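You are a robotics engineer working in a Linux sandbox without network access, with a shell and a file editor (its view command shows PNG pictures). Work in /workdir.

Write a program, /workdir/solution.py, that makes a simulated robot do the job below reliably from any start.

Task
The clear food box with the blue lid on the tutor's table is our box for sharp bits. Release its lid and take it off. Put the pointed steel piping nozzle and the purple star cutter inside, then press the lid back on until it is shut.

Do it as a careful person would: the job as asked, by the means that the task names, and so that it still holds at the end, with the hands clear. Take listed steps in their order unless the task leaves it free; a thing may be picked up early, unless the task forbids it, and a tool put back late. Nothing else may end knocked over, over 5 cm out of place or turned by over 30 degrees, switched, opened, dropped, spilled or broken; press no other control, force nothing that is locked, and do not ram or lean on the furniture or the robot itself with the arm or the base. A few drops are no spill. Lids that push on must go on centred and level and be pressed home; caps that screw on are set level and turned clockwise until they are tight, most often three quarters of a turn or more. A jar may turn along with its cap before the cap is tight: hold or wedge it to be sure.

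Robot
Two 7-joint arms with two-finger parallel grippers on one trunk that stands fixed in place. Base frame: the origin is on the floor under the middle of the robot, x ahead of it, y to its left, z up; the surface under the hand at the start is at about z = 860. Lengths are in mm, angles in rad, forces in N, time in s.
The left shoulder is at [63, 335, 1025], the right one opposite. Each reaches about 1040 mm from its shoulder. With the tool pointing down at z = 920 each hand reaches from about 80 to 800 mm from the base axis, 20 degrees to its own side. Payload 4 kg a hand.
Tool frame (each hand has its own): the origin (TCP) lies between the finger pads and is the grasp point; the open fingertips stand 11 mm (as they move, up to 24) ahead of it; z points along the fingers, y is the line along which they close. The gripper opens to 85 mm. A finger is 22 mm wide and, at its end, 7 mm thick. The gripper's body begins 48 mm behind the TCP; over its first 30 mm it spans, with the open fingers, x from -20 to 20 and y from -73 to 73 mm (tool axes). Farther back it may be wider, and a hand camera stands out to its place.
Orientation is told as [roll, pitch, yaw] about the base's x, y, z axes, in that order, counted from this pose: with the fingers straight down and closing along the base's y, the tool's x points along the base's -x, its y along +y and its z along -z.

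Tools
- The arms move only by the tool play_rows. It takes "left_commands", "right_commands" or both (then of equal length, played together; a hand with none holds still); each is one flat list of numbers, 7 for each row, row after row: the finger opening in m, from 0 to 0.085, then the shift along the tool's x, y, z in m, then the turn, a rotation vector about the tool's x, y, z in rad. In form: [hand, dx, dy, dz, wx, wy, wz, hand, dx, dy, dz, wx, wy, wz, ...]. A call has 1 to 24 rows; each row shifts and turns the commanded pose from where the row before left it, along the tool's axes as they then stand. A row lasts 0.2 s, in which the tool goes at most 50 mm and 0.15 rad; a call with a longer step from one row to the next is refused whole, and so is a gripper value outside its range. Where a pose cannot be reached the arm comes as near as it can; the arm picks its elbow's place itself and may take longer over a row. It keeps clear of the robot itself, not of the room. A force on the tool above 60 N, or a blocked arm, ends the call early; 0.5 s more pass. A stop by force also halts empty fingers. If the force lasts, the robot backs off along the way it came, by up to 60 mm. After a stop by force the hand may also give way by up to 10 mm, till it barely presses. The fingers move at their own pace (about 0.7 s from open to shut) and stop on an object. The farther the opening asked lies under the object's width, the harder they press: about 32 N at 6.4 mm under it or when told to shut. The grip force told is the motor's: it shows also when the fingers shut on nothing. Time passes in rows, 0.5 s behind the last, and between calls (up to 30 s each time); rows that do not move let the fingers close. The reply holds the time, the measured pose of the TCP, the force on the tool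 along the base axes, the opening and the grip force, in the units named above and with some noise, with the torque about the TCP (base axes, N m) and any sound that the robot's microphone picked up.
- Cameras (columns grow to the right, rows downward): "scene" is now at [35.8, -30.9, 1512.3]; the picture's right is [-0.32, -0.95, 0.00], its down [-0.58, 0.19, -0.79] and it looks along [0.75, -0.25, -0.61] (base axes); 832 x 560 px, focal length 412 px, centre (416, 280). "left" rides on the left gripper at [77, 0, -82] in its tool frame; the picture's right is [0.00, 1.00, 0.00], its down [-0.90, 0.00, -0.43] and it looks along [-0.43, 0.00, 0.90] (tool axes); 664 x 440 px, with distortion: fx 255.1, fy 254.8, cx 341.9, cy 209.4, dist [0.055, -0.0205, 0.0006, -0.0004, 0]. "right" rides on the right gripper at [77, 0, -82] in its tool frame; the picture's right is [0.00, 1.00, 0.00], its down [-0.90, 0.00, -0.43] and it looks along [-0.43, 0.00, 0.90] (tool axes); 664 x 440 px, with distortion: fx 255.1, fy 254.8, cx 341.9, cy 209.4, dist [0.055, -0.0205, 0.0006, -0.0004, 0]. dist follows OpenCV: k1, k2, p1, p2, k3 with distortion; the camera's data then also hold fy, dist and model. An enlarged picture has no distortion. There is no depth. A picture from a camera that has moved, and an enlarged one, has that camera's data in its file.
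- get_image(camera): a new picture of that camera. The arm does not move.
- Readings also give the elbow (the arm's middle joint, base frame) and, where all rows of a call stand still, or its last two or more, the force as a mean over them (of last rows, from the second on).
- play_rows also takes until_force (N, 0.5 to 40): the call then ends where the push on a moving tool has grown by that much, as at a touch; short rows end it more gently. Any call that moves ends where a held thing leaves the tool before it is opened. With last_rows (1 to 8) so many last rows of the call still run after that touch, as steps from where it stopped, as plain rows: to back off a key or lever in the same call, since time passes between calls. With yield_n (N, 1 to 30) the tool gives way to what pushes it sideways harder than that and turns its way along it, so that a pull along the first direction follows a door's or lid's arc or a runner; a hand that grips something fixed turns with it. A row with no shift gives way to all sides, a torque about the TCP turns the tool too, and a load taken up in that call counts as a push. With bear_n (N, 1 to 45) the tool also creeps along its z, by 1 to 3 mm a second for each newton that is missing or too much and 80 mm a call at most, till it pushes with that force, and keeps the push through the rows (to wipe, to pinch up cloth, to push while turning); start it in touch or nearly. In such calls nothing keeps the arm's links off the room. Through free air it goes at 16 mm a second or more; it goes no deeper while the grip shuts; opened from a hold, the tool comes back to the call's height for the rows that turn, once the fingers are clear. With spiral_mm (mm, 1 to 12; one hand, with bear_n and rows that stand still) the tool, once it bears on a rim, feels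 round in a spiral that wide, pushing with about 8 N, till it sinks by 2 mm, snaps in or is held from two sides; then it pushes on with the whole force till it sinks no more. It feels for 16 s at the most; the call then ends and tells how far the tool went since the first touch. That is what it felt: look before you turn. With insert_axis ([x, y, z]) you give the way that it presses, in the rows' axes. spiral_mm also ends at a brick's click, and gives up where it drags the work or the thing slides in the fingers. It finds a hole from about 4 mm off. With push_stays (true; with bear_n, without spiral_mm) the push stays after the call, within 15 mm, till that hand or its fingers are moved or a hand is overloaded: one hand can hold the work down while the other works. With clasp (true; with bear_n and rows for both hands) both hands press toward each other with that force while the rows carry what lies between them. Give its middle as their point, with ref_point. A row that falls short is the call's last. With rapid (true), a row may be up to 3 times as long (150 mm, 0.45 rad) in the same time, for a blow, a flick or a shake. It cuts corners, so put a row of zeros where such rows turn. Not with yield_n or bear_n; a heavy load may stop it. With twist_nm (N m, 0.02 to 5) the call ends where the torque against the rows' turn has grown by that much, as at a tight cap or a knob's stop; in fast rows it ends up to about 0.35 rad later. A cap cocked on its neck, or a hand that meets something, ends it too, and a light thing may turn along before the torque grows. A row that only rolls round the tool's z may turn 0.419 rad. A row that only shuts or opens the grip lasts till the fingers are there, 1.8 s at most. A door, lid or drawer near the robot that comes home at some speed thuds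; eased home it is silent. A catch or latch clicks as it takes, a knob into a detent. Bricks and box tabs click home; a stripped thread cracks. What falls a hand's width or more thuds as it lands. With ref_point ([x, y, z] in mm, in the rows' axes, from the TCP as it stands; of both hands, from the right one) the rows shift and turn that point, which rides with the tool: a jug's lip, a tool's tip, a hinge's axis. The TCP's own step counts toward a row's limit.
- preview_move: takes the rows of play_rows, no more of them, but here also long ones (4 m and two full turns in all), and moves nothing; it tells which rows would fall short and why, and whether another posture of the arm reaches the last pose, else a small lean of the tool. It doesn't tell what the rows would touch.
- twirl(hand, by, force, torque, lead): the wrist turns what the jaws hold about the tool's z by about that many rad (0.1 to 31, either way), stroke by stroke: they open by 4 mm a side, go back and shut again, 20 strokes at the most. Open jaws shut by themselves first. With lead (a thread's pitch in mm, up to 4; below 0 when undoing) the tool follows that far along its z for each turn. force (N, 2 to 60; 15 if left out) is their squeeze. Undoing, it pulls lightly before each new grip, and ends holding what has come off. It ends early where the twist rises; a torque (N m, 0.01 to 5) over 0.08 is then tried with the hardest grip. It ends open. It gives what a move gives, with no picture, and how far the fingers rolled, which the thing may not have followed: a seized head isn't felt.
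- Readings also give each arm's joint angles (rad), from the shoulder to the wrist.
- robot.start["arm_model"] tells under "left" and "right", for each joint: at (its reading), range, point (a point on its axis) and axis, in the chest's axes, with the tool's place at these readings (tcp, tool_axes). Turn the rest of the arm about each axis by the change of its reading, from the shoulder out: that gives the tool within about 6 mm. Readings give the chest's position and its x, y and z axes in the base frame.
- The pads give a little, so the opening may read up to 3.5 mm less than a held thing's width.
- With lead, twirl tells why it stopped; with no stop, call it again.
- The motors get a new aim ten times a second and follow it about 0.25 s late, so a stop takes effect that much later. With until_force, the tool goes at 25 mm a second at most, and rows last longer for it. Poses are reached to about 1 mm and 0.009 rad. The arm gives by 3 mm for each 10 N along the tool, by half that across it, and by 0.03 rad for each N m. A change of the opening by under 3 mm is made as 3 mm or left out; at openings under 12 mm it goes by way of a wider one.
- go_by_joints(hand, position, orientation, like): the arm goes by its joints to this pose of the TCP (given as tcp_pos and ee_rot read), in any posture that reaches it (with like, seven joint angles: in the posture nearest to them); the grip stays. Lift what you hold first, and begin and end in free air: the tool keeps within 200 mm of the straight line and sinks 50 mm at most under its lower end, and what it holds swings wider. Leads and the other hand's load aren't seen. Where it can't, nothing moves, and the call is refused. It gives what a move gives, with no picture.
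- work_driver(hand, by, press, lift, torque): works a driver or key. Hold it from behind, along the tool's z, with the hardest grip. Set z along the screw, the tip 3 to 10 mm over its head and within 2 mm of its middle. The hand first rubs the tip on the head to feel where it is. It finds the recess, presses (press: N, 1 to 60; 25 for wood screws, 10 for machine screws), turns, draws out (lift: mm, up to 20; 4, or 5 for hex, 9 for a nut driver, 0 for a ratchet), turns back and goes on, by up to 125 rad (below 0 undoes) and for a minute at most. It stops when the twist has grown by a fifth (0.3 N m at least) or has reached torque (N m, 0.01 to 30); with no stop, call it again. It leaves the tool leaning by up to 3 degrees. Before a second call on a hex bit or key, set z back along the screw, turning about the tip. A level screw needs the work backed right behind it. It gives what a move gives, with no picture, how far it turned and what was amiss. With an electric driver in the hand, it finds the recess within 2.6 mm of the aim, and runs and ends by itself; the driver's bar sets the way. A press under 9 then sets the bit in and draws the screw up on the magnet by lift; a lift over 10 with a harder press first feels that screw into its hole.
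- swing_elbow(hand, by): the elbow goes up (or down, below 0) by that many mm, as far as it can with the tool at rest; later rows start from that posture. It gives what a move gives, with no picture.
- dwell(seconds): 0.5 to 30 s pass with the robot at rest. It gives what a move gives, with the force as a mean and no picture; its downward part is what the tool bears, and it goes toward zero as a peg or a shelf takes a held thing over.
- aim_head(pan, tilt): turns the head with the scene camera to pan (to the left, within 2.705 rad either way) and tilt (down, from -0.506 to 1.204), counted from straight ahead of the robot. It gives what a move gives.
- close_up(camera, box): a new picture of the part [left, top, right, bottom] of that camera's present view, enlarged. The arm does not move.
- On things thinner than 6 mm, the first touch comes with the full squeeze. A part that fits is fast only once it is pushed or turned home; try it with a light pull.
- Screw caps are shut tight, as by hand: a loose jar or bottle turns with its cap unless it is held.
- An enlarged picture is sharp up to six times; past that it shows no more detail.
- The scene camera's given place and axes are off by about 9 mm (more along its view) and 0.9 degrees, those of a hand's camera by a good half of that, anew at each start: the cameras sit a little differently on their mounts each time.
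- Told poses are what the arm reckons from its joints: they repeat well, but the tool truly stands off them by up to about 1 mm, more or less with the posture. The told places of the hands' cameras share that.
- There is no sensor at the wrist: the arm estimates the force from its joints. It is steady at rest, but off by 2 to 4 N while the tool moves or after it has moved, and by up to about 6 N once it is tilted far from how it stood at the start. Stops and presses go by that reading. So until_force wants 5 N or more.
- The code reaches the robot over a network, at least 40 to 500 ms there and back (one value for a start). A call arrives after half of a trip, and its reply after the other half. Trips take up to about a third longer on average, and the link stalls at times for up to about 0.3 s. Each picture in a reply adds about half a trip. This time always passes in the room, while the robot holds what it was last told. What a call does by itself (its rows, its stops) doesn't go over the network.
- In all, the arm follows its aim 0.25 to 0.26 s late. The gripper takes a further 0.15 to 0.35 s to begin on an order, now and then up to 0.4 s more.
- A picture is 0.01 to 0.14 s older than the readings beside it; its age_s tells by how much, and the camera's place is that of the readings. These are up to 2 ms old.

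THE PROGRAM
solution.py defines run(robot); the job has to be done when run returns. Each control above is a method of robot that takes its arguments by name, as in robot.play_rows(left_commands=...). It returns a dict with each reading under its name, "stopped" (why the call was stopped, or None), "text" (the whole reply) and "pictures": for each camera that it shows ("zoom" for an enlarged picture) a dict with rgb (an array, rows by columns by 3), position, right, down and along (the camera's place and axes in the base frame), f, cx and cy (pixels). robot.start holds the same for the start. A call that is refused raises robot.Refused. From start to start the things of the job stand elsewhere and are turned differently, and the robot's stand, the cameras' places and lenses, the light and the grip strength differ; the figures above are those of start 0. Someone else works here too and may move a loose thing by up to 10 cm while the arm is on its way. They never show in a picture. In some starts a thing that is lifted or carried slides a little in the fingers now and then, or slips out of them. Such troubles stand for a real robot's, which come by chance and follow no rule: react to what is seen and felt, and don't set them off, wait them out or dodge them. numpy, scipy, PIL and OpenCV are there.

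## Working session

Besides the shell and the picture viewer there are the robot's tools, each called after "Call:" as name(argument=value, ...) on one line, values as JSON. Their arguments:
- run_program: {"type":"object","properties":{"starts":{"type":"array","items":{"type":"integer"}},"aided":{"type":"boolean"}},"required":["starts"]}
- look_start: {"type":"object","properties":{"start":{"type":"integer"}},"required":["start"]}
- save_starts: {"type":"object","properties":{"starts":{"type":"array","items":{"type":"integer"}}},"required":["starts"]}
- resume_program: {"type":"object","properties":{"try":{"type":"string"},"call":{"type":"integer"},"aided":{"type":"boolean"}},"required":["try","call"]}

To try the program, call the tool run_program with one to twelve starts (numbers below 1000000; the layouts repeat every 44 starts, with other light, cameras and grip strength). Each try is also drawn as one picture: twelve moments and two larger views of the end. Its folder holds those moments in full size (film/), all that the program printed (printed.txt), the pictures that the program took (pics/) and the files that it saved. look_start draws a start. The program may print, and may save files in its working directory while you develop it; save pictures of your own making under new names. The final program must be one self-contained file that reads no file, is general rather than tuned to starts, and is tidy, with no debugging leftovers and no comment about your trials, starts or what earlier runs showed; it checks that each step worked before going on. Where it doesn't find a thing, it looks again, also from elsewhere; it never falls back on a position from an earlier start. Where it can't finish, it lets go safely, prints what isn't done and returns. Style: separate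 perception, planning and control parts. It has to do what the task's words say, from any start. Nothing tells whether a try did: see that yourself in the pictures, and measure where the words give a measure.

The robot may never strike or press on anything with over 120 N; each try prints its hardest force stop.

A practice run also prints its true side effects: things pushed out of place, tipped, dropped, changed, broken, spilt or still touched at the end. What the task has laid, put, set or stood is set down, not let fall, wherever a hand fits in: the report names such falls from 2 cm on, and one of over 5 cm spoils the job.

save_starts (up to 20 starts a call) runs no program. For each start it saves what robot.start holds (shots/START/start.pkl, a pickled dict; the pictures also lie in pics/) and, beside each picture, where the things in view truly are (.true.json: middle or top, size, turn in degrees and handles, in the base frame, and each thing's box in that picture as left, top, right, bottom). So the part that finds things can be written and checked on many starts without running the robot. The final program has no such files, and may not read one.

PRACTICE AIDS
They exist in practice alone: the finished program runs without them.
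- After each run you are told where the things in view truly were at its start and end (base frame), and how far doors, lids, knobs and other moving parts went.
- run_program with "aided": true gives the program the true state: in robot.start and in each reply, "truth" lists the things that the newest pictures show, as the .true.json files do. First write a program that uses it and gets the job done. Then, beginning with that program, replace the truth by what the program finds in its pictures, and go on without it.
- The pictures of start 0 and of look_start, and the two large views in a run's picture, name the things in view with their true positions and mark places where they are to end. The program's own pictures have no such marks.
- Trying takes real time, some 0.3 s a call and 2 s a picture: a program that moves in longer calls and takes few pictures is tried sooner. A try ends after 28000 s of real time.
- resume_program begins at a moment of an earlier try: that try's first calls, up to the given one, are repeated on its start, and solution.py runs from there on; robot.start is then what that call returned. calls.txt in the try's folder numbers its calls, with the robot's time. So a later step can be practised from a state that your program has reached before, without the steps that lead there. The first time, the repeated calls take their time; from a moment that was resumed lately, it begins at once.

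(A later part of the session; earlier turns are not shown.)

```bash
cd /workdir; cat src/e_job.py
```

```text
# =====================================================================================
# The job
# =====================================================================================

ATTEMPTS = 30
AHEAD = upright(570, 0, TABLE_Z)  # The search for the table starts here.
DEAD_ENDS = (ValueError, IndexError, cv2.error)  # Raised by a fit or a choice that has nothing to go on.


class Job:
    """Looks at the table, does the step that is due, and repeats that until the box is shut."""

    def __init__(self, robot):
        self.body = Body(robot)
        self.scene = Scene(table=AHEAD)
        self.eyes = Eyes(self.body, self.scene)
        self.tracker = Tracker(self.body, self.eyes, self.scene)
        self.planner = Planner(robot.start, self.body.posture)
        self.begun = []

    def undone(self):
        """What is still to do, in words."""
        steps = [f'the {name} is not in the box' for name in SHARP_BITS if name not in self.scene.boxed]
        return steps + ['the lid is not shut'] * (not self.tracker.lid_shut)

    def work(self):
        for attempt in range(ATTEMPTS):
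            self.begun = []
            try:
                self.stow()
                if self.tracker.unmeasured:
                    self.measure_cameras(OUTLOOKS[attempt % len(OUTLOOKS)])
                self.survey()
                if not self.undone():
                    return
                self.next_step()
            except (Trouble, *DEAD_ENDS) as trouble:
                print(f'Trouble: {trouble}.')
                self.planner.shunned += self.begun[-1:]
                self.let_go()

    def next_step(self):
        """Do what is due, going by how things now stand."""
        scene = self.scene
        loose = [name for name in SHARP_BITS if name not in scene.boxed]
        if self.tracker.lid_shut or loose and lid_is_seated(scene.lid):
            self.open_box()
        elif over_box(scene, scene.lid) and not loose:
            self.press_lid()
        elif not lid_is_parked(scene) or any(lid_covers(scene, name) for name in loose):
            self.park_lid()
        elif loose:
            self.put_in(loose[0])
        else:
            self.put_lid_on()

    # ---------------------------------------------------------------------------------
    # Getting about

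    def travel(self, hand, goal, other_arm=None):
        """Bring the empty hand to a posture."""
        stops = self.planner.way(hand, goal, self.body.openings[hand], self.scene, other_arm)
        if stops is None:
            raise Trouble(f'there is no free way for the {hand} arm')
        for stop in stops:
            now = self.body.posture(hand)
            for posture in np.linspace(now, stop, int(np.abs(stop - now)[:6].max() / 1.2) + 2)[1:]:
                self.body.swing(hand, self.planner.arms[hand].forward(posture[None])[0][0], posture)

    def stow(self, hands=HANDS, other_arm=None):
        """Take the arms out to the sides, clear of the table and of the head's view."""
        for hand in hands:
            if np.abs(self.body.posture(hand) - STOWED).max() > 0.15:
                self.travel(hand, STOWED, other_arm)

    def begin(self, plan, other_arm=None):
        """Go to the first pose of a plan, with the other arm out of the way unless it is at work."""
        if plan is None:
            raise Trouble('no hand has a free route')
        self.begun.append(plan.poses[0])
        if other_arm is None:
            self.stow([other_hand(plan.hand)])
        self.body.jaws(plan.hand, plan.opening)
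        self.travel(plan.hand, plan.postures[0], other_arm)
        return plan

    def approach(self, name, make_plan, leeways=(10,), other_arm=None):
        """Go to a thing and look at it. Returns the plan, set right by what the hand's camera sees.

        Each look, the second from close by, has to agree with the one before within its leeway:
        the thing may be on the move. Looks that keep disagreeing a little are given more slack.
        """
        for slack in (1, 1, 2, 3):
            planned, tipped = getattr(self.scene, name), self.scene.tipped
            plan = self.begin(make_plan(), other_arm)
            poses, self.tracker.icing_rays = plan.poses.copy(), []
            for look, leeway in enumerate(leeways):
                expected = getattr(self.scene, name)
                if look:
                    self.body.move(plan.hand, poses[look], STEADY)
                if not self.tracker.locate(name, self.eyes.look(plan.hand)):
                    raise Trouble(f'the {plan.hand} hand does not see the {name}')
                distance, angle = apart(expected, getattr(self.scene, name))
                if distance > slack * leeway or angle > 0.2 or tipped != self.scene.tipped:
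                    self.body.move(plan.hand, plan.poses[0])
                    break
                poses[:4] = getattr(self.scene, name) @ inverse(planned) @ plan.poses[:4]
            else:
                return replace(plan, poses=poses)
        raise Trouble(f'the {name} does not stay in its place')

    def draw_back(self, plan):
        """Leave a thing the way the hand came to it."""
        for tool, pace in zip(plan.poses[1::-1], (SLOW, STEADY)):
            self.body.move(plan.hand, shift(*plan.slide) @ tool, pace)

    def let_go(self):
        """Set down whatever is held, and draw the hands back from the table."""
        for hand in sorted(HANDS, key=self.body.gap):
            try:
                if self.body.holds(hand):
                    self.body.feel(hand, raised(self.body.tool(hand), -150), SLOW)
                    self.body.jaws(hand, min(self.body.gap(hand) + 8, WIDE_OPEN))
                tool = self.body.tool(hand)
                if tool[2, 3] < TABLE_Z + 110:
                    self.body.move(hand, tool @ shift(z=-65), SLOW)
                    self.body.move(hand, raised(self.body.tool(hand), 30), STEADY)
            except Trouble as trouble:
                print(f'Trouble while letting go: {trouble}.')

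    # ---------------------------------------------------------------------------------
    # Looking

    def look_for_table(self):
        for pan in (0, 0.2, -0.2):
            self.body.call('aim_head', pan=pan, tilt=0.88)
            table = find_table(self.eyes.look('scene'), self.scene.table)
            if table is not None:
                self.scene.table = table
                return
        raise Trouble('the table is not seen')

    def measure_cameras(self, outlook):
        """Find out how each camera sits on its mount, with the shut lid as the mark."""
        self.look_for_table()
        self.survey(('lid',))
        for hand in HANDS:
            if hand in self.tracker.unmeasured:
                self.tracker.measure_hand_camera(hand, self.sight_lid_all_round(hand, outlook))
        self.stow()
        self.tracker.measure_head_camera(self.eyes.lid(self.eyes.look('scene'), LID_SHUT_Z, ANYHOW))
        self.look_for_table()

    def sight_lid_all_round(self, hand, outlook):
        """Look at the shut lid from far and near, with the hand rolled either way."""
        stances = [(150, -1.1), (150, 1.1), (75, 1.1), (75, -1.1)]
        plan = self.planner.views(self.scene, self.scene.lid[:3, 3] + 10 * UP, stances, [hand], outlook)
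        sightings = []
        for tool in self.begin(plan).poses[:len(stances)]:
            self.body.move(hand, tool)
            sightings.append(self.eyes.lid(self.eyes.look(hand), LID_SHUT_Z, ANYHOW))
        return sightings

    def survey(self, names=('lid', 'box', *SHARP_BITS)):
        """Look from the head for everything that matters; what is not seen, the hands look for."""
        scene, view = self.scene, self.eyes.look('scene')
        self.tracker.locate_bystanders(view)
        missing = []
        for name in names:
            covered = name == 'box' and (self.tracker.lid_shut or not lid_is_parked(scene))
            if not (covered or name in scene.boxed or self.tracker.locate(name, view)):
                missing.append(name)
        for name in missing:
            if not lid_covers(scene, name):
                self.search(name)

    def search(self, name):
        """Look for a thing with the hands' cameras: where it was last seen, then all over the table."""
        last = getattr(self.scene, name)
        places = apply(self.scene.table, cuboid([200, 40, -120], [0, 280, -280], [0]))
        looks = [(last[:3, 3], outlook) for outlook in OUTLOOKS[:2] if last is not None]
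        looks += [(place, outlook) for outlook in OUTLOOKS[:2] for place in places]
        if not any(self.look_for(name, place, 190, HANDS, outlook) for place, outlook in looks):
            raise Trouble(f'the {name} is not to be found')

    def look_for(self, name, place, distance, hands, outlook):
        """Point a hand's camera at a place. Returns whether it sees the thing."""
        plan = self.planner.views(self.scene, place, [(distance, 0)], hands, outlook)
        return plan is not None and self.tracker.locate(name, self.eyes.look(self.begin(plan).hand))

    # ---------------------------------------------------------------------------------
    # The lid

    def open_box(self):
        """One hand holds the box down while the other lifts the lid's edge until it lets go."""
        body, planner, scene = self.body, self.planner, self.scene
        if planner.opening(scene) is None:
            self.make_room()
            return
        hold = self.approach('lid', lambda: (planner.opening(scene) or [None])[0], (10, 6))
        holder, lifter = hold.hand, other_hand(hold.hand)
        self.hold_box(hold)
        width, holding_arm = body.gap(holder), planner.arm_balls(holder, body.posture(holder))

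        pinch = self.approach('lid', lambda: planner.pinch(scene, lifter, holding_arm), other_arm=holding_arm)
        self.pinch_lid(pinch)
        lid = self.pop_lid(lifter, pinch.grip)
        if abs(body.gap(holder) - width) > 3:
            raise Trouble('the box has slipped from the hand that holds it')

        # The lid would jam on a box that cannot give way while it is unhooked.
        body.jaws(holder, WIDE_OPEN)
        lifted = self.unhook_lid(lifter, lid, pinch.grip)
        body.grip(holder, width, 6)
        if body.feel(lifter, lifted, SLOW, 10.0):
            raise Trouble('the lid has not come off')

        body.jaws(holder, WIDE_OPEN)
        self.draw_back(hold)
        self.stow([holder], planner.arm_balls(lifter, body.posture(lifter)))
        self.lay_lid_down(lifter, pinch.grip)

    def hold_box(self, plan):
        self.body.move(plan.hand, plan.poses[1], STEADY, exactly=True)
        self.body.move(plan.hand, plan.poses[2], SLOW)
        self.body.grip(plan.hand, 76, 6)

    def pinch_lid(self, plan):
        """Pinch the edge of the lid on the box; deeper in if the lower finger misses the skirt."""
        body, hand, inwards = self.body, plan.hand, (plan.poses[2] @ inverse(plan.grip))[:3, 1]
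        for deeper in (1, 4):
            beside, pinching = shift(*(deeper * inwards)) @ plan.poses[1:3]
            body.move(hand, beside, STEADY, exactly=True)
            body.move(hand, pinching, SLOW)
            body.jaws(hand, 0)
            if abs(body.gap(hand) - 21) < 4:
                return
            body.jaws(hand, 40)
        raise Trouble('the fingers miss the edge of the lid')

    def pop_lid(self, hand, grip):
        """Pull the pinched edge up little by little until the lid pops. Returns where it rests."""
        body = self.body
        shut = body.tool(hand) @ inverse(grip)
        for _ in range(6):
            if self.tracker.lid_shut:
                body.move(hand, raised(body.tool(hand), 2.5), CREEPING)
        if self.tracker.lid_shut:
            raise Trouble('the lid has not let go')
        return raised(shut, LID_RESTING_Z - LID_SHUT_Z)

    def unhook_lid(self, hand, lid, grip):
        """Tip the pinched lid and draw it back from the rim. Returns the pose to lift it to."""
        tipped, drawn_back, lifted = unhooking(lid) @ grip
        self.body.move(hand, tipped, SLOW)
        self.body.move(hand, drawn_back, SLOW)
        return lifted

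    def make_room(self):
        """Set aside a sharp bit that is in the way of the hands that open the box."""
        for names in (['nozzle'], ['star'], SHARP_BITS):
            plans = self.planner.opening(replace(self.scene, **dict.fromkeys(names)))
            if plans:
                hands = np.vstack([swept(plan.poses[None], hand_balls(WIDE_OPEN))[0][0] for plan in plans])
                self.set_aside(min(names, key=lambda name: apart(getattr(self.scene, name), self.scene.box)[0]),
                               keep_free=hands)
                return
        self.slide(self.planner.opening)

    def poise_over_lid(self, plan):
        self.body.jaws(plan.hand, 0)
        self.body.move(plan.hand, plan.poses[1], STEADY)

    def touch_lid(self, plan):
        self.poise_over_lid(plan)
        if not self.body.feel(plan.hand, raised(plan.poses[2], -12)):
            raise Trouble('the fingertips do not feel the lid')

    def slide(self, route):
        """Slide the lid or the box over the table, so that a route that is wanted becomes possible."""
        body, scene, closed = self.body, self.scene, over_box(self.scene, self.scene.lid)
        name = 'lid' if not closed and self.planner.slide(scene, 'lid', route) else 'box'
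        plan = self.approach('lid' if closed else name, lambda: self.planner.slide(scene, name, route))
        if name == 'lid':
            self.touch_lid(plan)
            body.drag(plan.hand, plan.slide)
        else:
            self.hold_box(plan)
            body.move(plan.hand, raised(shift(*plan.slide) @ plan.poses[2], 1), SLOW)
            body.jaws(plan.hand, WIDE_OPEN)
        scene.slide(name, plan.slide)
        self.draw_back(plan)

    def prepare_route(self, name):
        """No route takes a thing to the box: lay it down in a better place, or slide the lid or the box."""
        planner = self.planner
        if not planner.halfway(self.scene, name):
            self.slide(lambda scene: planner.to_box(scene, name) or planner.halfway(scene, name))
        elif name == 'lid':
            self.park_lid(near=self.scene.box)
        else:
            self.set_aside(name, near=self.scene.box)

    def take_lid(self, make_plan):
        """Slide one finger under the loose lid's skirt, pinch the edge and lift it."""
        body, parked = self.body, lid_is_parked(self.scene)
        plan = self.approach('lid', make_plan, (10,) if parked else (15, 10))
        hand, under = plan.hand, under_skirt(self.scene.lid, plan.poses[2])
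        beside = plan.poses[1] @ inverse(plan.poses[2]) @ under
        body.move(hand, raised(beside, 2), STEADY, exactly=True)
        body.move(hand, raised(beside, -2), CREEPING)
        body.move(hand, under, CREEPING)
        body.grip(hand, 21, 4)
        lifted = raised(body.tool(hand), 12)
        if not lid_is_parked(self.scene):
            lifted = self.unhook_lid(hand, body.tool(hand) @ inverse(plan.grip), plan.grip)
        body.move(hand, lifted, SLOW)
        return plan

    def park_lid(self, **wishes):
        """Bring the loose lid to a free place on the table."""
        parking = partial(self.planner.aside, name='lid', **wishes)
        if lid_leans(self.scene):
            self.slide(lid_is_parked)
        elif parking(self.scene) is None:
            self.slide(parking)
        else:
            plan = self.take_lid(lambda: parking(self.scene))
            self.lay_lid_down(plan.hand, plan.grip, **wishes)

    def route_from_here(self, route, name, hand, held):
        """A route for a thing as it sits in the fingers, or None."""
        setattr(self.scene, name, self.body.tool(hand) @ inverse(held))
        return route(self.scene, name, [hand], held)

    def lay_lid_down(self, hand, grip, **wishes):
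        """Set the lid down level; if it hangs too far for that, with its far edge first."""
        body, parking = self.body, partial(self.planner.aside, **wishes)
        plan = self.route_from_here(parking, 'lid', hand, self.tracker.lid_in_hand(hand, grip))
        if plan is None:
            body.move(hand, raised(body.tool(hand), 30), STEADY)
            plan = self.route_from_here(parking, 'lid', hand, grip)
            if plan is None:
                raise Trouble('there is no free route for the lid')
            plan.poses[3:5] = raised(plan.poses[3:5], 30)
        self.carry(plan)
        self.release_lid(hand, plan.poses[5], plan.spot)

    def release_lid(self, hand, down, spot):
        """Lower the lid until it touches the table, with the tool at about down, and let go of it."""
        body = self.body
        if not body.feel(hand, raised(down, 12), SLOW, 8.0):
            body.feel(hand, raised(down, -1))
        body.jaws(hand, LID_JAWS, step_of(lid_jaws_shift(body.tool(hand))))
        self.leave_lid(hand, spot)

    def leave_lid(self, hand, spot):
        """Draw the lower finger out from under the lid's skirt."""
        self.scene.lid = spot
        self.body.move(hand, spot @ shift(y=-20, z=1) @ inverse(spot) @ self.body.tool(hand), 2 * CREEPING)
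        self.body.move(hand, self.body.tool(hand) @ shift(z=-75), STEADY)

    def put_lid_on(self):
        """Take a close look at the rim, then fetch the lid and set it on."""
        scene, closing = self.scene, partial(self.planner.to_box, self.scene, 'lid')
        plan = closing()
        if plan is None:
            self.prepare_route('lid')
            return
        rim = scene.box[:3, 3] + RIM_Z * UP
        if not any(self.look_for('box', rim, 100, [hand], outlook)
                   for hand in (plan.hand, other_hand(plan.hand)) for outlook in OUTLOOKS):
            raise Trouble('the open box is not seen')
        plan = self.take_lid(lambda: closing([plan.hand]) or closing())
        held = self.tracker.lid_in_hand(plan.hand, plan.grip)
        if apart(held, plan.grip)[1] > 0.12:
            self.release_lid(plan.hand, raised(self.body.tool(plan.hand), -12), scene.lid)
            raise Trouble('the lid has slid in the fingers')
        brought = self.bring_lid(plan.hand, held)
        if not (brought and self.hook_lid(brought)):
            self.lay_lid_down(plan.hand, plan.grip)
            raise Trouble('the lid has not gone onto the box')

    def bring_lid(self, hand, held):
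        """Carry the lid over the box, by a new route whenever it slides in the fingers.

        Returns the last plan with the grip as it now is, or None if there is no route.
        """
        for _ in range(3):
            plan = self.route_from_here(self.planner.to_box, 'lid', hand, held)
            if plan is None:
                break
            self.carry(plan)
            held = self.tracker.lid_in_hand(hand, held)
            if apart(held, plan.grip)[1] < 0.06:
                return replace(plan, grip=held)
        return None

    def hook_lid(self, plan):
        """Lower the lid's near edge in front of the rim and seat it. Returns whether it went down."""
        body, hand, held, seat = self.body, plan.hand, plan.grip, plan.spot
        for side in (1, -1, 1):
            (over, beside, nudging), seat = lining_up(seat, side)
            hooked = hooking(seat)[-1]
            body.move(hand, over @ held, SLOW, exactly=True)
            body.feel(hand, beside @ held)
            body.move(hand, nudging @ held, CREEPING)
            body.feel(hand, hooked @ held)
            held = self.tracker.lid_in_hand(hand, held)
            if held_up(body.tool(hand) @ inverse(held), hooked) < 3:
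                return self.seat_lid(hand, seat, held)
            body.move(hand, raised(body.tool(hand), 20), SLOW)
        return False

    def seat_lid(self, hand, seat, held):
        """Lower the hooked lid's far edge, once more if it catches on the rim. Returns whether it is down."""
        body, pushed = self.body, np.zeros(3)
        for _ in range(2):
            stages = seating(shift(*pushed) @ seat)
            body.trace(hand, stages @ held, CREEPING)
            held = self.tracker.lid_in_hand(hand, held)
            lid = body.tool(hand) @ inverse(held)
            self.scene.place_box(lid)
            if held_up(lid, stages[-1]) < 3:
                self.settle_lid(hand, levelled(lid, LID_RESTING_Z), held, pushed)
                return True
            if held_up(lid, stages[-1]) > 7.5:
                break
            pushed = (stages[-1] - seat)[:3, 3] * [1, 1, 0]
        body.move(hand, self.unhook_lid(hand, lid, held), SLOW)
        return False

    def settle_lid(self, hand, seat, held, pushed):
        """Draw the box back by the lid as far as a second try has pushed it, and let go."""
        body, seat = self.body, shift(*-pushed) @ seat
        body.move(hand, raised(seat, 1) @ held, 2 * CREEPING)
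        body.feel(hand, raised(seat, -0.5) @ held)
        self.scene.place_box(seat)
        body.jaws(hand, LID_JAWS)
        self.leave_lid(hand, levelled(body.tool(hand) @ inverse(held), LID_RESTING_Z))

    def press_lid(self):
        """Press the seated lid's middle with shut fingers until it snaps home. A lid that does not comes off."""
        body, scene = self.body, self.scene
        plan = self.approach('lid', lambda: self.planner.press(scene))
        if lid_is_seated(scene.lid):
            self.poise_over_lid(plan)
            body.press(plan.hand, 34.0)
            self.draw_back(plan)
            if self.tracker.lid_shut:
                return
            body.jaws(plan.hand, WIDE_OPEN)
            self.tracker.locate('lid', self.eyes.look(plan.hand))
        if lid_is_seated(scene.lid):
            self.open_box()
        else:
            self.park_lid()

    # ---------------------------------------------------------------------------------
    # The sharp bits

    def take(self, name, make_plan):
        """Grip a sharp bit from above. Returns the plan that takes it on."""
        body = self.body
        plan = self.approach(name, make_plan, (10, 4))
        body.move(plan.hand, plan.poses[1], SLOW)
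        body.feel(plan.hand, plan.poses[2], SLOW, 8.0)
        body.grip(plan.hand, grips_for(name, self.scene).width, 6)
        return plan

    def carry(self, plan):
        """Lift what the hand holds and bring it over its spot."""
        for tool in plan.poses[3:5]:
            self.body.move(plan.hand, tool, STEADY)
            if not self.body.holds(plan.hand):
                raise Trouble(f'the {plan.hand} hand lost what it held')

    def set_down(self, name, plan, floor):
        """Lower a thing until it touches, let go of it and draw back. Returns False if it touches too soon."""
        body, hand = self.body, plan.hand
        down = raised(plan.poses[5], TABLE_Z + floor - plan.spot[2, 3])
        body.move(hand, plan.poses[4], SLOW, exactly=True)
        if not body.feel(hand, raised(down, 12), SLOW):
            body.feel(hand, raised(down, -1.5))
        if body.tool(hand)[2, 3] - down[2, 3] > 30:
            body.move(hand, plan.poses[4], SLOW)
            return False
        body.jaws(hand, body.gap(hand) + 6)
        body.move(hand, plan.poses[6], SLOW)
        setattr(self.scene, name, levelled(plan.spot, floor))
        return True

    def set_aside(self, name, **wishes):
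        plan = self.take(name, lambda: self.planner.aside(self.scene, name, **wishes))
        self.carry(plan)
        if not self.set_down(name, plan, 0):
            raise Trouble(f'something is in the way under the {name}')

    def put_in(self, name):
        """Put a sharp bit into the box and see that it is there."""
        scene, planner = self.scene, self.planner
        if over_box(scene, getattr(scene, name), 12):
            self.search(name)
            if over_box(scene, getattr(scene, name)):
                scene.boxed |= {name}
                return
        if planner.to_box(scene, name) is None:
            self.prepare_route(name)
            return
        plan = self.take(name, lambda: planner.to_box(scene, name))
        self.bring_into_box(name, plan)
        self.tracker.check_boxed(name, self.eyes.look(plan.hand))

    def bring_into_box(self, name, plan):
        """Carry a sharp bit over the box and set it down there, by a new route if the box has moved."""
        scene = self.scene
        for _ in range(3):
            planned = scene.box
            self.carry(plan)
            if not self.tracker.locate('box', self.eyes.look(plan.hand)):
                self.tracker.locate('box', self.eyes.look('scene'))
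            moved = scene.box @ inverse(planned)
            set_right = replace(plan, poses=moved @ plan.poses, spot=moved @ plan.spot)
            if apart(planned, scene.box)[0] < 10 and self.set_down(name, set_right, BOX_FLOOR_Z):
                return
            plan = self.route_from_here(self.planner.to_box, name, plan.hand, plan.grip)
            if plan is None:
                raise Trouble(f'there is no free route for the {name}')
        raise Trouble(f'the {name} does not go into the box')


def run(robot):
    job = Job(robot)
    job.work()
    undone = job.undone()
    print('Not done: ' + ', '.join(undone) + '.' if undone else 'Done: both sharp bits are in the shut box.')
```

```bash
cd /workdir; cat src/a_geometry.py src/d_control.py
```

```text
"""Open the clear food box, put the piping nozzle and the star cutter in, and shut it again.

Lengths are in mm, angles in rad, and poses are 4 x 4 matrices in the base frame. The parts are:
geometry, perception, planning, control, and the job that ties them together.
"""
import itertools
import re
from dataclasses import dataclass, replace
from functools import partial

import cv2
import numpy as np
from scipy.optimize import least_squares
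from scipy.spatial.transform import Rotation

# =====================================================================================
# Geometry
# =====================================================================================

HANDS = ('left', 'right')
SHARP_BITS = ('nozzle', 'star')
TABLE_Z = 860.0
UP = np.array([0.0, 0.0, 1.0])
FINGERS_DOWN = np.diag([-1.0, 1.0, -1.0])


class Trouble(Exception):
    """A step could not be done."""


def other_hand(hand):
    return HANDS[1 - HANDS.index(hand)]


def pose(position=(0, 0, 0), axes=None):
    T = np.eye(4)
    T[:3, 3] = position
    if axes is not None:
        T[:3, :3] = axes
    return T


def turn(x=0.0, y=0.0, z=0.0):
    """The pose that only turns, by this rotation vector."""
    return pose(axes=Rotation.from_rotvec([x, y, z]).as_matrix())


def shift(x=0.0, y=0.0, z=0.0):
    return pose((x, y, z))


def nudge(step):
    """The pose of a shift and a rotation vector, given as six numbers."""
    return shift(*step[:3]) @ turn(*step[3:])


def step_of(T):
    return np.r_[T[:3, 3], Rotation.from_matrix(T[:3, :3]).as_rotvec()]


def inverse(T):
    return pose(-T[:3, :3].T @ T[:3, 3], T[:3, :3].T)


def apply(T, points):
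    return points @ T[:3, :3].T + T[:3, 3]


def upright(x, y, z, yaw=0.0):
    return shift(x, y, z) @ turn(z=yaw)


def yaw_of(T):
    return np.arctan2(T[1, 0], T[0, 0])


def tilt_of(T):
    return np.arccos(np.clip(T[2, 2], -1, 1))


def apart(A, B):
    """Distance and angle between two poses."""
    step = step_of(inverse(A) @ B)
    return np.linalg.norm(step[:3]), np.linalg.norm(step[3:])


def levelled(T, z):
    """The level pose at the same place, z over the table."""
    return upright(*T[:2, 3], TABLE_Z + z, yaw_of(T))


def turned_like(T, other, symmetry):
    """Of the poses in which a symmetric thing looks the same, the one nearest to another pose."""
    pitch = 2 * np.pi / symmetry
    return T @ turn(z=np.round(yaw_of(inverse(T) @ other) / pitch) * pitch)


def aim(heading, dip, roll=0.0):
    """Tool axes with the fingers pointing along a heading, dip under the horizontal.

    At roll 0 the fingers close horizontally and the camera rides on top.
    """
    along = np.array([np.cos(heading) * np.cos(dip), np.sin(heading) * np.cos(dip), -np.sin(dip)])
    closing = np.array([np.sin(heading), -np.cos(heading), 0.0])
    return pose(axes=np.column_stack([np.cross(closing, along), closing, along])) @ turn(z=roll)


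def rounded_outline(half_length, half_width, radius, z, segments=6):
    """The corners of a rounded rectangle whose length lies along x."""
    points = []
    for quarter, (sx, sy) in enumerate([(1, 1), (-1, 1), (-1, -1), (1, -1)]):
        for angle in (quarter + np.linspace(0, 1, segments + 1)) * np.pi / 2:
            points.append([sx * (half_length - radius) + radius * np.cos(angle),
                           sy * (half_width - radius) + radius * np.sin(angle), z])
    return np.array(points)


def rounded_distance(points, half_length, half_width, radius):
    """Signed distance in the plane from a rounded rectangle."""
    x = np.abs(points[..., 0]) - (half_length - radius)
    y = np.abs(points[..., 1]) - (half_width - radius)
    return np.hypot(np.maximum(x, 0), np.maximum(y, 0)) + np.minimum(np.maximum(x, y), 0) - radius


def cuboid(xs, ys, zs):
    return np.array(list(itertools.product(xs, ys, zs)), float)


def filled(xs, ys, zs, spacing):
    return cuboid(*(np.linspace(low, high, int(np.ceil((high - low) / spacing)) + 1)
                    for low, high in (xs, ys, zs)))


def stations(starts, ends, count):
    """Evenly spread poses from each start to each end, both included."""
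    share = np.linspace(0, 1, count + 1)[:, None]
    turns = Rotation.from_matrix(starts[:, :3, :3].swapaxes(1, 2) @ ends[:, :3, :3]).as_rotvec()
    turned = Rotation.from_rotvec((turns[:, None] * share).reshape(-1, 3)).as_matrix()
    poses = np.repeat(starts[:, None], count + 1, 1)
    poses[..., :3, :3] = poses[..., :3, :3] @ turned.reshape(len(starts), -1, 3, 3)
    poses[..., :3, 3] += (ends - starts)[:, None, :3, 3] * share
    return poses


def raised(poses, by):
    poses = np.array(poses)
    poses[..., 2, 3] += by
    return poses


def star_petals():
    spokes = np.arange(-3, 4)
    radius = (STAR_RADIUS - 0.9) * (1 - np.abs(spokes) / 6)
    angle = spokes * np.pi / 15
    flat = np.vstack([[0, 0], np.column_stack([radius * np.cos(angle), radius * np.sin(angle)])])
    petal = np.array([[x, y, z] for x, y in flat for z in (0, STAR_HEIGHT)])
    return [apply(turn(z=k * STAR_PITCH), petal) for k in range(5)]


# The things. Each has its origin under its middle; the lid's lies at its skirt's lower edge.
# A shape is a list of convex parts, each given by its corners.
TABLE_HALF = np.array([300.0, 500.0])
RIM_Z, BOX_FLOOR_Z = 61.0, 4.0
LID_SHUT_Z, LID_RESTING_Z, LID_PARKED_Z = 51.0, 53.0, 10.0
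LID_HALF_WIDTH, LID_DISH_Z = 49.0, 13.0
STAR_RADIUS, STAR_HEIGHT, STAR_PITCH = 27.2, 20.0, 2 * np.pi / 5
ICING_Z, LYING_ICING_X, LYING_ICING_Z = 24.5, 15.0, 9.0
FLANGE, FLANGE_WIDTH, FLANGE_Z = (81.0, 45.0, 25.6), 6.5, 59.5

LID_SHAPE = [np.vstack([rounded_outline(84.8, 48.75, 29.4, z) for z in (0, 15.4)])]
LID_FLAPS = [cuboid([side * 83.3, side * 86.3], [-25, 25], [-LID_PARKED_Z, 10]) for side in (1, -1)]
STAR_SHAPE = star_petals()
ON_TWO_TIPS = pose((0, -STAR_HEIGHT / 2, 22), [[0, 1, 0], [0, 0, 1], [1, 0, 0]])
TIPPED_STAR_SHAPE = [apply(ON_TWO_TIPS, petal) for petal in STAR_SHAPE]
CAKE_SHAPE = [np.vstack([rounded_outline(r, r, r, z) for z in (0, top)])
              for r, top in [(122, 12), (100, 185), (68, 262)]]


@dataclass
class Scene:
    """What is known of the table: the poses of the things, None while one is not found.

    tipped names the nozzle if it lies on its side, and the star if it stands on two of its tips.
    boxed names the sharp bits that are in the box.
    """
    table: np.ndarray = None
    box: np.ndarray = None
    lid: np.ndarray = None
    nozzle: np.ndarray = None
    star: np.ndarray = None
    cookie: np.ndarray = None
    cake: np.ndarray = None
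    tipped: frozenset = frozenset()
    boxed: frozenset = frozenset()

    def place_box(self, T):
        """Note that the box stands under a pose; the bits in it have gone along."""
        last = T if self.box is None else self.box
        self.box = turned_like(levelled(T, 0), last, 2)
        for bit in self.boxed:
            setattr(self, bit, self.box @ inverse(last) @ getattr(self, bit))

    def slide(self, name, way):
        """Shift the lid or the box, with all that goes along."""
        for thing in moving_with(self, name):
            setattr(self, thing, shift(*way) @ getattr(self, thing))


def over_box(scene, T, margin=0.0):
    """Whether a thing's origin lies within the box's opening, seen from above."""
    return rounded_distance(apply(inverse(scene.box), T[:3, 3]), 75, 39, 20) < margin


def lid_is_parked(scene):
    return scene.lid[2, 3] < TABLE_Z + LID_PARKED_Z + 20 and tilt_of(scene.lid) < 0.14


def lid_leans(scene):
    """Whether the lid stands on the table and leans against the box."""
    return tilt_of(scene.lid) > 0.14 and over_box(scene, scene.lid, 60) and not over_box(scene, scene.lid)


def over_lid(scene, T, margin=0.0):
    """Whether a thing's origin lies within the outline of the lid, which is off the box."""
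    outside = rounded_distance(apply(inverse(scene.lid), T[:3, 3]), 85, 49, 29)
    return outside < margin and not over_box(scene, scene.lid)


def lid_covers(scene, name):
    """Whether the lid has come to lie on the table where a sharp bit was last seen."""
    bit = getattr(scene, name) if name in SHARP_BITS else None
    return bit is not None and bit[2, 3] < TABLE_Z + LID_PARKED_Z and over_lid(scene, bit, 10)


def moving_with(scene, name):
    """The things that go along when the lid or the box slides over the table."""
    if name == 'lid':
        return ['lid']
    known = [thing for thing in ('box', 'lid', *SHARP_BITS) if getattr(scene, thing) is not None]
    return [thing for thing in known if over_box(scene, getattr(scene, thing))]


def lid_is_seated(lid):
    """Whether the lid's skirt is down over the rim all round."""
    return tilt_of(lid) < 0.045 and abs(lid[2, 3] - TABLE_Z - LID_SHUT_Z) < 3.5


def lid_is_aloft(lid):
    """Whether the lid lies so high and so flat that only the box can be under it."""
    return tilt_of(lid) < 0.2 and lid[2, 3] > TABLE_Z + LID_SHUT_Z - 10


def held_up(lid, meant):
    """By how much a corner of the lid stands higher than it is meant to."""
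    corners = cuboid([-75, 75], [-46, 46], [0])
    return (apply(lid, corners) - apply(meant, corners))[:, 2].max()


# =====================================================================================
# Control
# =====================================================================================

BRISK, STEADY, SLOW, CREEPING = 30.0, 15.0, 5.0, 1.5  # mm in a row
ROWS_IN_A_CALL = 24


def steps_between(start, goal, pace):
    distance, angle = apart(start, goal)
    count = int(max(distance / pace, angle / min(0.12, pace / 100))) + 1
    poses = stations(start[None], goal[None], count)[0]
    return [step_of(inverse(here) @ there) for here, there in zip(poses, poses[1:])]


class Body:
    """Moves the robot, and keeps its latest readings and what it has heard."""

    def __init__(self, robot):
        self.robot, self.readings = robot, dict(robot.start)
        self.openings = dict.fromkeys(HANDS, WIDE_OPEN)
        self.sounds = []

    def call(self, control, **arguments):
        try:
            reply = getattr(self.robot, control)(**arguments)
        except self.robot.Refused as refusal:
            raise Trouble(f'{control} was refused ({refusal})') from refusal
        self.readings.update(reply)
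        self.sounds += re.findall(r'heard: (\w+)', reply['text'])
        return reply

    def tool(self, hand):
        axes = Rotation.from_euler('xyz', self.readings[hand + '_ee_rot']).as_matrix() @ FINGERS_DOWN
        return pose(self.readings[hand + '_tcp_pos'], axes)

    def posture(self, hand):
        return np.array(self.readings[hand + '_joint angles'], float)

    def gap(self, hand):
        return self.readings[hand + '_finger_gap']

    def holds(self, hand):
        return self.openings[hand] == 0 and self.gap(hand) > 1

    def play(self, hand, steps, **options):
        """Play steps of the tool. Returns why they were stopped, if they were."""
        for first in range(0, len(steps), ROWS_IN_A_CALL):
            rows = [[self.openings[hand] / 1000, *(step[:3] / 1000), *step[3:]]
                    for step in steps[first:first + ROWS_IN_A_CALL]]
            reply = self.call('play_rows', **{hand + '_commands': np.ravel(rows).tolist()}, **options)
            if reply['stopped'] and 'left the tool' in reply['stopped']:
                self.openings[hand] = max(self.gap(hand), 15)
                raise Trouble(f'the {hand} hand lost what it held')
            if reply['stopped']:
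                return reply['stopped']
        return None

    def move(self, hand, goal, pace=BRISK, exactly=False):
        """Go straight to a pose through free air."""
        for again in (False, True):
            stopped = self.play(hand, steps_between(self.tool(hand), goal, pace))
            if stopped:
                raise Trouble(f'the {hand} hand was stopped ({stopped})')
            distance, angle = apart(self.tool(hand), goal)
            if distance < 10 and angle < 0.06 and (again or not exactly):
                return
        raise Trouble(f'the {hand} hand fell short of its pose')

    def trace(self, hand, poses, pace):
        """Go through several poses without a halt."""
        stretches = map(partial(steps_between, pace=pace), [self.tool(hand), *poses], poses)
        stopped = self.play(hand, list(itertools.chain(*stretches)))
        if stopped:
            raise Trouble(f'the {hand} hand was stopped ({stopped})')

    def feel(self, hand, goal, pace=CREEPING, force=5.0):
        """Go straight to a pose until something is touched. Returns whether something was.

        The force is only an estimate, so a touch counts once a second push gets no farther.
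        """
        last = None
        while stopped := self.play(hand, steps_between(self.tool(hand), goal, pace), until_force=force):
            if 'blocked' in stopped or last is not None and apart(last, self.tool(hand))[0] < 2:
                return True
            last = self.tool(hand)
        return False

    def jaws(self, hand, opening, step=np.zeros(6)):
        """Set the fingers' opening, and meanwhile make one small step."""
        if opening != self.openings[hand] or step.any():
            self.openings[hand] = opening
            self.play(hand, [step, np.zeros(6)] if step.any() else [step])

    def grip(self, hand, width, leeway):
        """Shut the fingers on something of a known width."""
        self.jaws(hand, 0)
        if abs(self.gap(hand) - width) > leeway:
            raise Trouble(f'the {hand} fingers shut to {self.gap(hand):.0f} mm instead of {width:.0f}')

    def swing(self, hand, tool, posture):
        """Go by the joints to a pose, in a given posture."""
        angles = Rotation.from_matrix(tool[:3, :3] @ FINGERS_DOWN).as_euler('xyz')
        reply = self.call('go_by_joints', hand=hand, position=tool[:3, 3].tolist(),
                          orientation=angles.tolist(), like=posture.tolist())
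        if reply['stopped']:
            raise Trouble(f'the {hand} arm was stopped ({reply["stopped"]})')

    def press(self, hand, force):
        """Push straight down until the push has grown to a force."""
        tool = self.tool(hand)
        self.play(hand, steps_between(tool, raised(tool, -64), 2.7), until_force=force)

    def drag(self, hand, way):
        """Go a level way while bearing down on what the fingertips touch."""
        tool = self.tool(hand)
        self.play(hand, [np.zeros(6)] * 3 + steps_between(tool, shift(*way) @ tool, 6.0), bear_n=10.0)
```

```bash
cd /workdir; sed -n 1,340p src/c_planning.py
```

```text
# =====================================================================================
# Planning
# =====================================================================================

WIDE_OPEN = 85.0
WRIST_BEHIND_TCP = 309.5
STOWED = np.array([-0.7, 0.1, 0.0, 1.2, 0.0, 1.7, 0.0])
CARRY_Z = 84.0
PINCH_DIP = 0.6
LID_JAWS = 29.0
OUTLOOKS = [(0.0, 1.15), (0.0, 0.6), (1.1, 0.8), (-1.1, 0.8)]  # heading and dip; glare differs between them


class Arm:
    """The kinematics of one arm, for many postures at a time."""

    def __init__(self, start, hand):
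        model = start['arm_model'][hand]
        chest = pose(start['chest position'], np.array(start['chest axes']).T)
        self.at, self.range = np.array(model['at']), np.array(model['range'])
        self.points = apply(chest, np.array(model['point']))
        axes = np.array(model['axis']) @ chest[:3, :3].T
        self.axes = axes / np.linalg.norm(axes, axis=1, keepdims=True)
        self.cross = np.cross(np.eye(3), self.axes[:, None])
        self.tool = chest @ pose(model['tcp'], np.array(model['tool_axes']).T)
        self.shoulder = np.r_[self.points[0, :2], self.points[1, 2]]

    def forward(self, postures):
        """The tool's poses, and a point on each joint's axis with that axis."""
        T = np.tile(np.eye(4), (len(postures), 1, 1))
        joint = T.copy()
        points, axes = [], []
        for point, axis, cross, angle in zip(self.points, self.axes, self.cross, (postures - self.at).T):
            points.append(T[:, :3, :3] @ point + T[:, :3, 3])
            axes.append(T[:, :3, :3] @ axis)
            angle = angle[:, None, None]
            joint[:, :3, :3] = np.eye(3) + np.sin(angle) * cross + (1 - np.cos(angle)) * (cross @ cross)
            joint[:, :3, 3] = point - joint[:, :3, :3] @ point
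            T = T @ joint
        return T @ self.tool, np.stack(points, 1), np.stack(axes, 1)

    def track(self, postures, goals, rounds, free=np.ones(7)):
        """Least joint motion towards the goals. Returns the postures and which ones got there."""
        for _ in range(rounds):
            tools, points, axes = self.forward(postures)
            turns = Rotation.from_matrix(goals[:, :3, :3] @ tools[:, :3, :3].swapaxes(1, 2)).as_rotvec()
            errors = np.hstack([(goals - tools)[:, :3, 3] / 300, turns])
            slopes = np.concatenate([np.cross(axes, tools[:, None, :3, 3] - points) / 300, axes], 2)
            slopes *= free[:, None]
            damped = slopes.swapaxes(1, 2) @ slopes + 1e-3 * np.eye(6)
            steps = (slopes @ np.linalg.solve(damped, errors[..., None]))[..., 0]
            postures = postures + steps / np.maximum(1, np.abs(steps).max(1, keepdims=True) / 0.5)
        return postures, np.linalg.norm(errors, axis=1) < 0.01

    def postures_for(self, goals):
        """Six postures for each goal: three places of the elbow, the wrist either way round."""
        toward = wrist_of(goals) - self.shoulder
        seeds = np.tile([0, 0.5, 0, 1.3, 0, 1.1, 0], (len(goals), 3, 1))
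        seeds[..., 0] = np.arctan2(toward[:, 1], toward[:, 0])[:, None] * self.axes[0, 2]
        seeds[..., 2] = [-0.5, 0, 0.5]
        seeds, goals = seeds.reshape(-1, 7), np.repeat(goals, 3, 0)
        roll = self.forward(seeds)[0][:, :3, :3].swapaxes(1, 2) @ goals[:, :3, :3]
        seeds[:, 6] = np.arctan2(roll[:, 1, 0] - roll[:, 0, 1], roll[:, 0, 0] + roll[:, 1, 1])
        seeds[:, 6] *= np.sign(self.axes[6] @ self.tool[:3, 2])
        postures = self.track(seeds, goals, 18, free=np.array([1, 1, 0, 1, 1, 1, 1]))[0]
        flipped = postures * [1, 1, 1, 1, 1, -1, 1] + [0, 0, 0, 0, np.pi, 0, np.pi]
        return (np.stack([postures, flipped], 1).reshape(-1, 6, 7) + np.pi) % (2 * np.pi) - np.pi

    def links(self, postures):
        """Middles of balls that fill the upper arm and the forearm."""
        points = self.forward(postures.reshape(-1, 7))[1]
        share = np.linspace(0, 1, 6)[:, None]
        balls = [points[:, None, a] * (1 - share) + points[:, None, b] * share for a, b in [(2, 3), (3, 5)]]
        return np.concatenate(balls, 1).reshape(*postures.shape[:-1], -1, 3)

    def strain(self, paths):
        """How awkward each path of postures is; endless where it comes to a joint's stop."""
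        slack = np.minimum(paths - self.range[:, 0], self.range[:, 1] - paths).min((1, 2))
        wrist_bend = np.abs(paths[..., 5]).min(1)
        travel = np.abs(np.diff(paths, axis=1)).sum((1, 2))
        cost = (2 * np.exp(-slack / 0.15) + 1.5 * np.exp(-wrist_bend / 0.15) + 0.04 * travel
                + 0.2 * np.abs(paths[..., 2]).max(1))
        return np.where(slack > 0.07, cost, np.inf)


def wrist_of(tools):
    return tools[..., :3, 3] - WRIST_BEHIND_TCP * tools[..., :3, 2]


def fingertip_ahead(opening):
    return np.sqrt(57 ** 2 - (opening / 2 - 6) ** 2) - 32.7


def hand_balls(opening):
    """The gripper, its camera and the wrist, as rows of x, y, z and radius in the tool's frame."""
    half, tip = opening / 2, fingertip_ahead(opening)
    rungs = [(11, half, half + 7, tip), (11, half, half + 7, tip - 7)]
    rungs += [(11 + 3 * (back > 30), half, half + 13.5, tip - back) for back in (12, 19, 26, 33, 40)]
    rungs += [(14, half + 4, half + 23, tip - 45), (19, half + 6, half + 32.5, tip - 50),
              (19, 30, half / 2 + 50, tip / 2 - 60), (19, 30, max(66, half + 28), -70), (19, 30, 58, -92)]
    finger = np.vstack([cuboid([-x, 0, x], [inner, outer], [z]) for x, inner, outer, z in rungs])
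    points = np.vstack([finger, finger * [1, -1, 1],
                        filled((-20, 20), (-30, 30), (-92, -48), 22),
                        filled((64, 97), (-14, 14), (-119, -80), 20),
                        filled((-55, -30), (-20, 20), (-126, -87), 25),
                        filled((40, 78), (-46, 46), (-173, -139), 35)])
    wrist = [[0, 0, -z, 42 + 6 * (z > 180)] for z in (125, 160, 200, 240, 280, 310)]
    return np.vstack([np.pad(points, ((0, 0), (0, 1))), wrist])


def body_balls(name, scene):
    """A carried thing, in its own frame."""
    if name == 'lid':
        points = np.vstack([filled((-70, 70), (-49, 49), (0, 17), 18),
                            filled((-86, 86), (-25, 25), (-10, 10), 22)])
    elif name == 'star':
        points = np.vstack(TIPPED_STAR_SHAPE if name in scene.tipped else STAR_SHAPE)
    elif name in scene.tipped:
        points = np.vstack([cuboid([-14, 8], [-11, 11], [0, 22]), cuboid([30], [-5, 5], [0, 12])])
    else:
        points = np.vstack([rounded_outline(12, 12, 12, z, 2) for z in (0, 25)] + [[0, 0, 46]])
    return np.pad(points, ((0, 0), (0, 1)))


def slab(half_length, half_width, radius, low, high, x=0.0):
    def distance(points):
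        side = rounded_distance(points - np.float32([x, 0, 0]), half_length, half_width, radius)
        cap = np.maximum(points[..., 2] - high, low - points[..., 2])
        return np.hypot(np.maximum(side, 0), np.maximum(cap, 0)) + np.minimum(np.maximum(side, cap), 0)
    return distance


def drum(radius, high):
    return slab(radius, radius, radius, -50, high)


def box_walls(points):
    """Distance to everything under the rim that is not the inside of the open box."""
    flare = 6 * np.clip(points[..., 2] / RIM_Z, 0, 1)
    side, cap = flare - rounded_distance(points, 69, 32.5, 17), points[..., 2] - RIM_Z
    return np.hypot(np.maximum(side, 0), np.maximum(cap, 0)) + np.minimum(np.maximum(side, cap), 0)


def obstacles(scene, other_arm=None):
    """For each thing: its pose, the distance functions of its parts, and the berth it is given."""
    standing = [drum(12, 6), drum(10.5, 18), drum(8.5, 44)]
    nozzle = [slab(23, 12, 8, -50, 24, x=8)] if 'nozzle' in scene.tipped else standing
    star = slab(STAR_RADIUS, 10, 1, -50, 50) if 'star' in scene.tipped else drum(STAR_RADIUS, STAR_HEIGHT)
    things = {
        'table': (scene.table, [lambda points: points[..., 2]], 0),
        'rail': (scene.table, [slab(24, 510, 0, -50, 88, x=-290), slab(50, 135, 0, -50, 34, x=-240),
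                               slab(34, 135, 0, -50, 80, x=-256)], 2),
        'trunk': (shift(x=-40), [slab(140, 130, 60, 0, 1700)], 0),
        'cake': (scene.cake, [drum(132, 13), drum(112, 195), drum(80, 270)], 4),
        'cookie': (scene.cookie, [drum(36, 9)], 4),
        'box': (scene.box, [slab(74, 38, 20, -50, 28), slab(81, 45, 25, 28, RIM_Z)], 2),
        'walls': (scene.box, [box_walls], 0),
        'lid': (scene.lid, [slab(86, 49, 27, -10, 17)], 2),
        'star': (scene.star, [star], 2),
        'nozzle': (scene.nozzle, nozzle, 2),
    }
    if other_arm is not None:
        balls = [lambda points, ball=ball: np.linalg.norm(points - ball[:3], axis=-1) - ball[3]
                 for ball in other_arm]
        things['arm'] = (pose(), balls, 10)
    return {name: entry for name, entry in things.items() if entry[0] is not None}


def obstacles_for(scene, name):
    """What is in the way of a thing that is moved. Bits in the box or under the lid do not hinder the lid."""
    things = obstacles(replace(scene, **{name: None}))
    if name != 'lid':
        return things
    return {other: entry for other, entry in things.items()
            if not (lid_covers(scene, other) or other in SHARP_BITS and over_box(scene, entry[0]))}


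def clearances(things, middles, radii):
    """For each thing, the room left between it and each set of balls. middles: sets x balls x 3."""
    rooms = []
    for T, parts, berth in things:
        local = apply(inverse(T).astype(np.float32), middles.astype(np.float32).reshape(-1, 3))
        distance = np.min([part(local) for part in parts], 0).reshape(middles.shape[:2])
        rooms.append((distance - radii).min(1) - berth)
    return np.array(rooms)


def swept(tools, balls):
    """The balls of a body at each of its poses. tools: sets x poses x 4 x 4."""
    middles = balls[:, :3] @ tools[..., :3, :3].swapaxes(-1, -2) + tools[..., None, :3, 3]
    return middles.reshape(len(tools), -1, 3), np.tile(balls[:, 3], tools.shape[1])


@dataclass
class Leg:
    """One straight stretch of a route; near names the things that the hand is meant to come close to."""
    opening: float
    near: tuple = ()
    steps: int = 2
    loaded: bool = False
    in_box: bool = False


@dataclass
class Plan:
    """A route for one hand, with the arm's posture at each of its poses.

    choice is its number among the routes on offer, grip the tool's pose in the frame of the thing
    taken, spot the pose in which that is to end, and slide the way that it is slid over the table.
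    """
    hand: str
    poses: np.ndarray
    postures: np.ndarray
    cost: float
    choice: int
    opening: float
    grip: np.ndarray = None
    spot: np.ndarray = None
    slide: np.ndarray = (0.0, 0.0, 0.0)


@dataclass
class Grips:
    """The ways to take a thing, in its own frame.

    Each way has four tool poses: to look from, close by, gripping, and drawn back after letting
    go. turns are the turns that leave the thing looking the same.
    """
    ways: np.ndarray
    costs: np.ndarray
    turns: np.ndarray
    opening: float
    width: float
    release: float

    def as_held(self, held):
        """The one way left to a hand that has the thing already, with the tool at held in its frame."""
        way = self.ways[np.abs(self.ways[:, 2, :3, :3] - held[:3, :3]).sum((1, 2)).argmin()]
        ways = np.array([[held, held, held, way[3] @ inverse(way[2]) @ held]])
        return replace(self, ways=ways, costs=np.zeros(1), turns=np.eye(4)[None])


def top_grips(contact, overlap, headings, symmetry, opening, width, tilts, look_rolls=(0.0,)):
    """Grips from above, leaning about the line along which the fingers close."""
    ways, costs = [], []
    for heading, tilt, roll in itertools.product(headings, tilts, look_rolls):
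        tool = shift(*contact) @ aim(heading, np.pi / 2 - tilt) @ shift(z=overlap - fingertip_ahead(width))
        fingertip_edge = contact[2] - overlap * np.cos(tilt) - 11 * abs(np.sin(tilt))
        tool = raised(tool, max(0, 1.5 - fingertip_edge))
        ways.append([tool @ shift(z=-100) @ turn(z=roll), tool @ shift(z=-50), tool, raised(tool, CARRY_Z)])
        costs.append(5 * tilt ** 2 - 0.4 * tilt + 3 * abs(np.sin(heading)))
    turns = np.array([turn(z=k * 2 * np.pi / symmetry) for k in range(symmetry)])
    return Grips(np.array(ways), np.array(costs), turns, opening, width, width + 6)


def pinch_pose(roll):
    """The tool across the lid's long edge: one finger under the skirt, one on the rim."""
    tool = shift(y=-LID_HALF_WIDTH) @ aim(np.pi / 2, PINCH_DIP) @ shift(x=10.3, z=-18.3)
    return tool @ turn(z=roll)


def grips_for(name, scene):
    tilts = np.array([-0.45, -0.3, -0.15, 0, 0.15, 0.25, 0.35, 0.45, 0.55])
    both_ways, stereo = (0, np.pi), (-0.9, 0.9)
    if name == 'star' and name in scene.tipped:
        return top_grips((0, 0, 33), 9, both_ways, 2, 42, STAR_HEIGHT, tilts)
    if name == 'star':
        between_two_tips = (STAR_RADIUS * np.cos(STAR_PITCH), 0, 14)
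        return top_grips(between_two_tips, 4.5, both_ways, 5, 70, 52, tilts)
    if name == 'nozzle' and name in scene.tipped:
        headings = [way + askew for way in both_ways for askew in (-0.4, 0, 0.4)]
        return top_grips((0, 0, 10), 5.5, headings, 1, 40, 19, tilts, stereo)
    if name == 'nozzle':
        return top_grips((0, 0, 22), 0, (0,), 18, 38, 15, tilts, stereo)
    ways = []
    for roll in (-np.pi / 2, np.pi / 2):
        tool = pinch_pose(roll)
        beside = shift(y=-20, z=2) @ tool
        ways.append([beside @ shift(z=-75), beside, tool, beside])
    return Grips(np.array(ways), np.zeros(2), np.array([turn(), turn(z=np.pi)]), 22, 21, 22)


def picking(thing, body, grips):
    """For each turn of a thing and each way to take it, the poses: look, close by, grip, lifted."""
    underside = apply(thing, body[:, :3])[:, 2].min() - body[:, 2].min()
    picks = (thing @ grips.turns)[:, None, None] @ grips.ways[:, :3]
    return np.concatenate([picks, raised(picks[:, :, 2:], TABLE_Z + CARRY_Z - underside)], 2)


def placing(spots, grips, hooked):
    """For each spot and each way to hold a thing, the poses: over the spot, set down, drawn back."""
    places = spots[:, None, None] @ grips.ways[:, [2, 2, 3]]
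    places[:, :, 0, 2, 3] += TABLE_Z + CARRY_Z - spots[:, None, 2, 3]
    if hooked:
        places[:, :, :2] = hooking(spots).swapaxes(0, 1)[:, None] @ grips.ways[:, 2:3]
    return places


def transfer_legs(scene, name, grips, to_box):
    """The stretches between the poses of picking and placing, and what each may come near."""
    thing, lid = getattr(scene, name), name == 'lid'
    from_box = ('box',) if lid and not lid_is_parked(scene) and over_box(scene, thing, 60) else ()
    source = ('table', 'lid') if not lid and over_lid(scene, thing) else ('table', *from_box)
    target = ('table', 'box') if lid and to_box else ('table',)
    in_box = to_box and not lid
    return [Leg(grips.opening, from_box, 2), Leg(grips.opening, source, 3), Leg(grips.width, source, 2),
            Leg(grips.width, steps=8, loaded=True),
            Leg(grips.release, target, 3, loaded=True, in_box=in_box),
            Leg(grips.release, target, 1, in_box=in_box)]


class Planner:
    """Chooses, for each step, a hand and a route that it can reach and that keeps clear."""

    def __init__(self, start, posture_of):
        self.arms = {hand: Arm(start, hand) for hand in HANDS}
        self.posture_of = posture_of
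        self.shunned = []

    def aversion(self, tools):
        """A cost for starting from where a step has gone wrong before."""
        costs = np.zeros(len(tools))
        for shunned in self.shunned:
            offsets = (tools - shunned)[:, :3] / [0.4, 0.4, 0.4, 40]
            costs += 2 * np.exp(-(offsets ** 2).sum((1, 2)))
        return costs

    def crowding(self, hand, routes, legs, things, load=None):
        """How tight each route is for the hand and its load; endless if it collides or is too far."""
        stretch = np.linalg.norm(wrist_of(routes) - self.arms[hand].shoulder, axis=-1)
        costs = np.exp((np.minimum(stretch.max(1), 730) - 722) / 14) + self.aversion(routes[:, 0])
        costs[(stretch.max(1) > 727) | (stretch.min(1) < 275)] = np.inf
        for k, leg in enumerate(legs):
            open_ = np.flatnonzero(np.isfinite(costs))
            if not len(open_):
                break
            tools = stations(routes[open_, k], routes[open_, k + 1], leg.steps)
            skipped = (*leg.near, 'box' if leg.in_box else 'walls')
```

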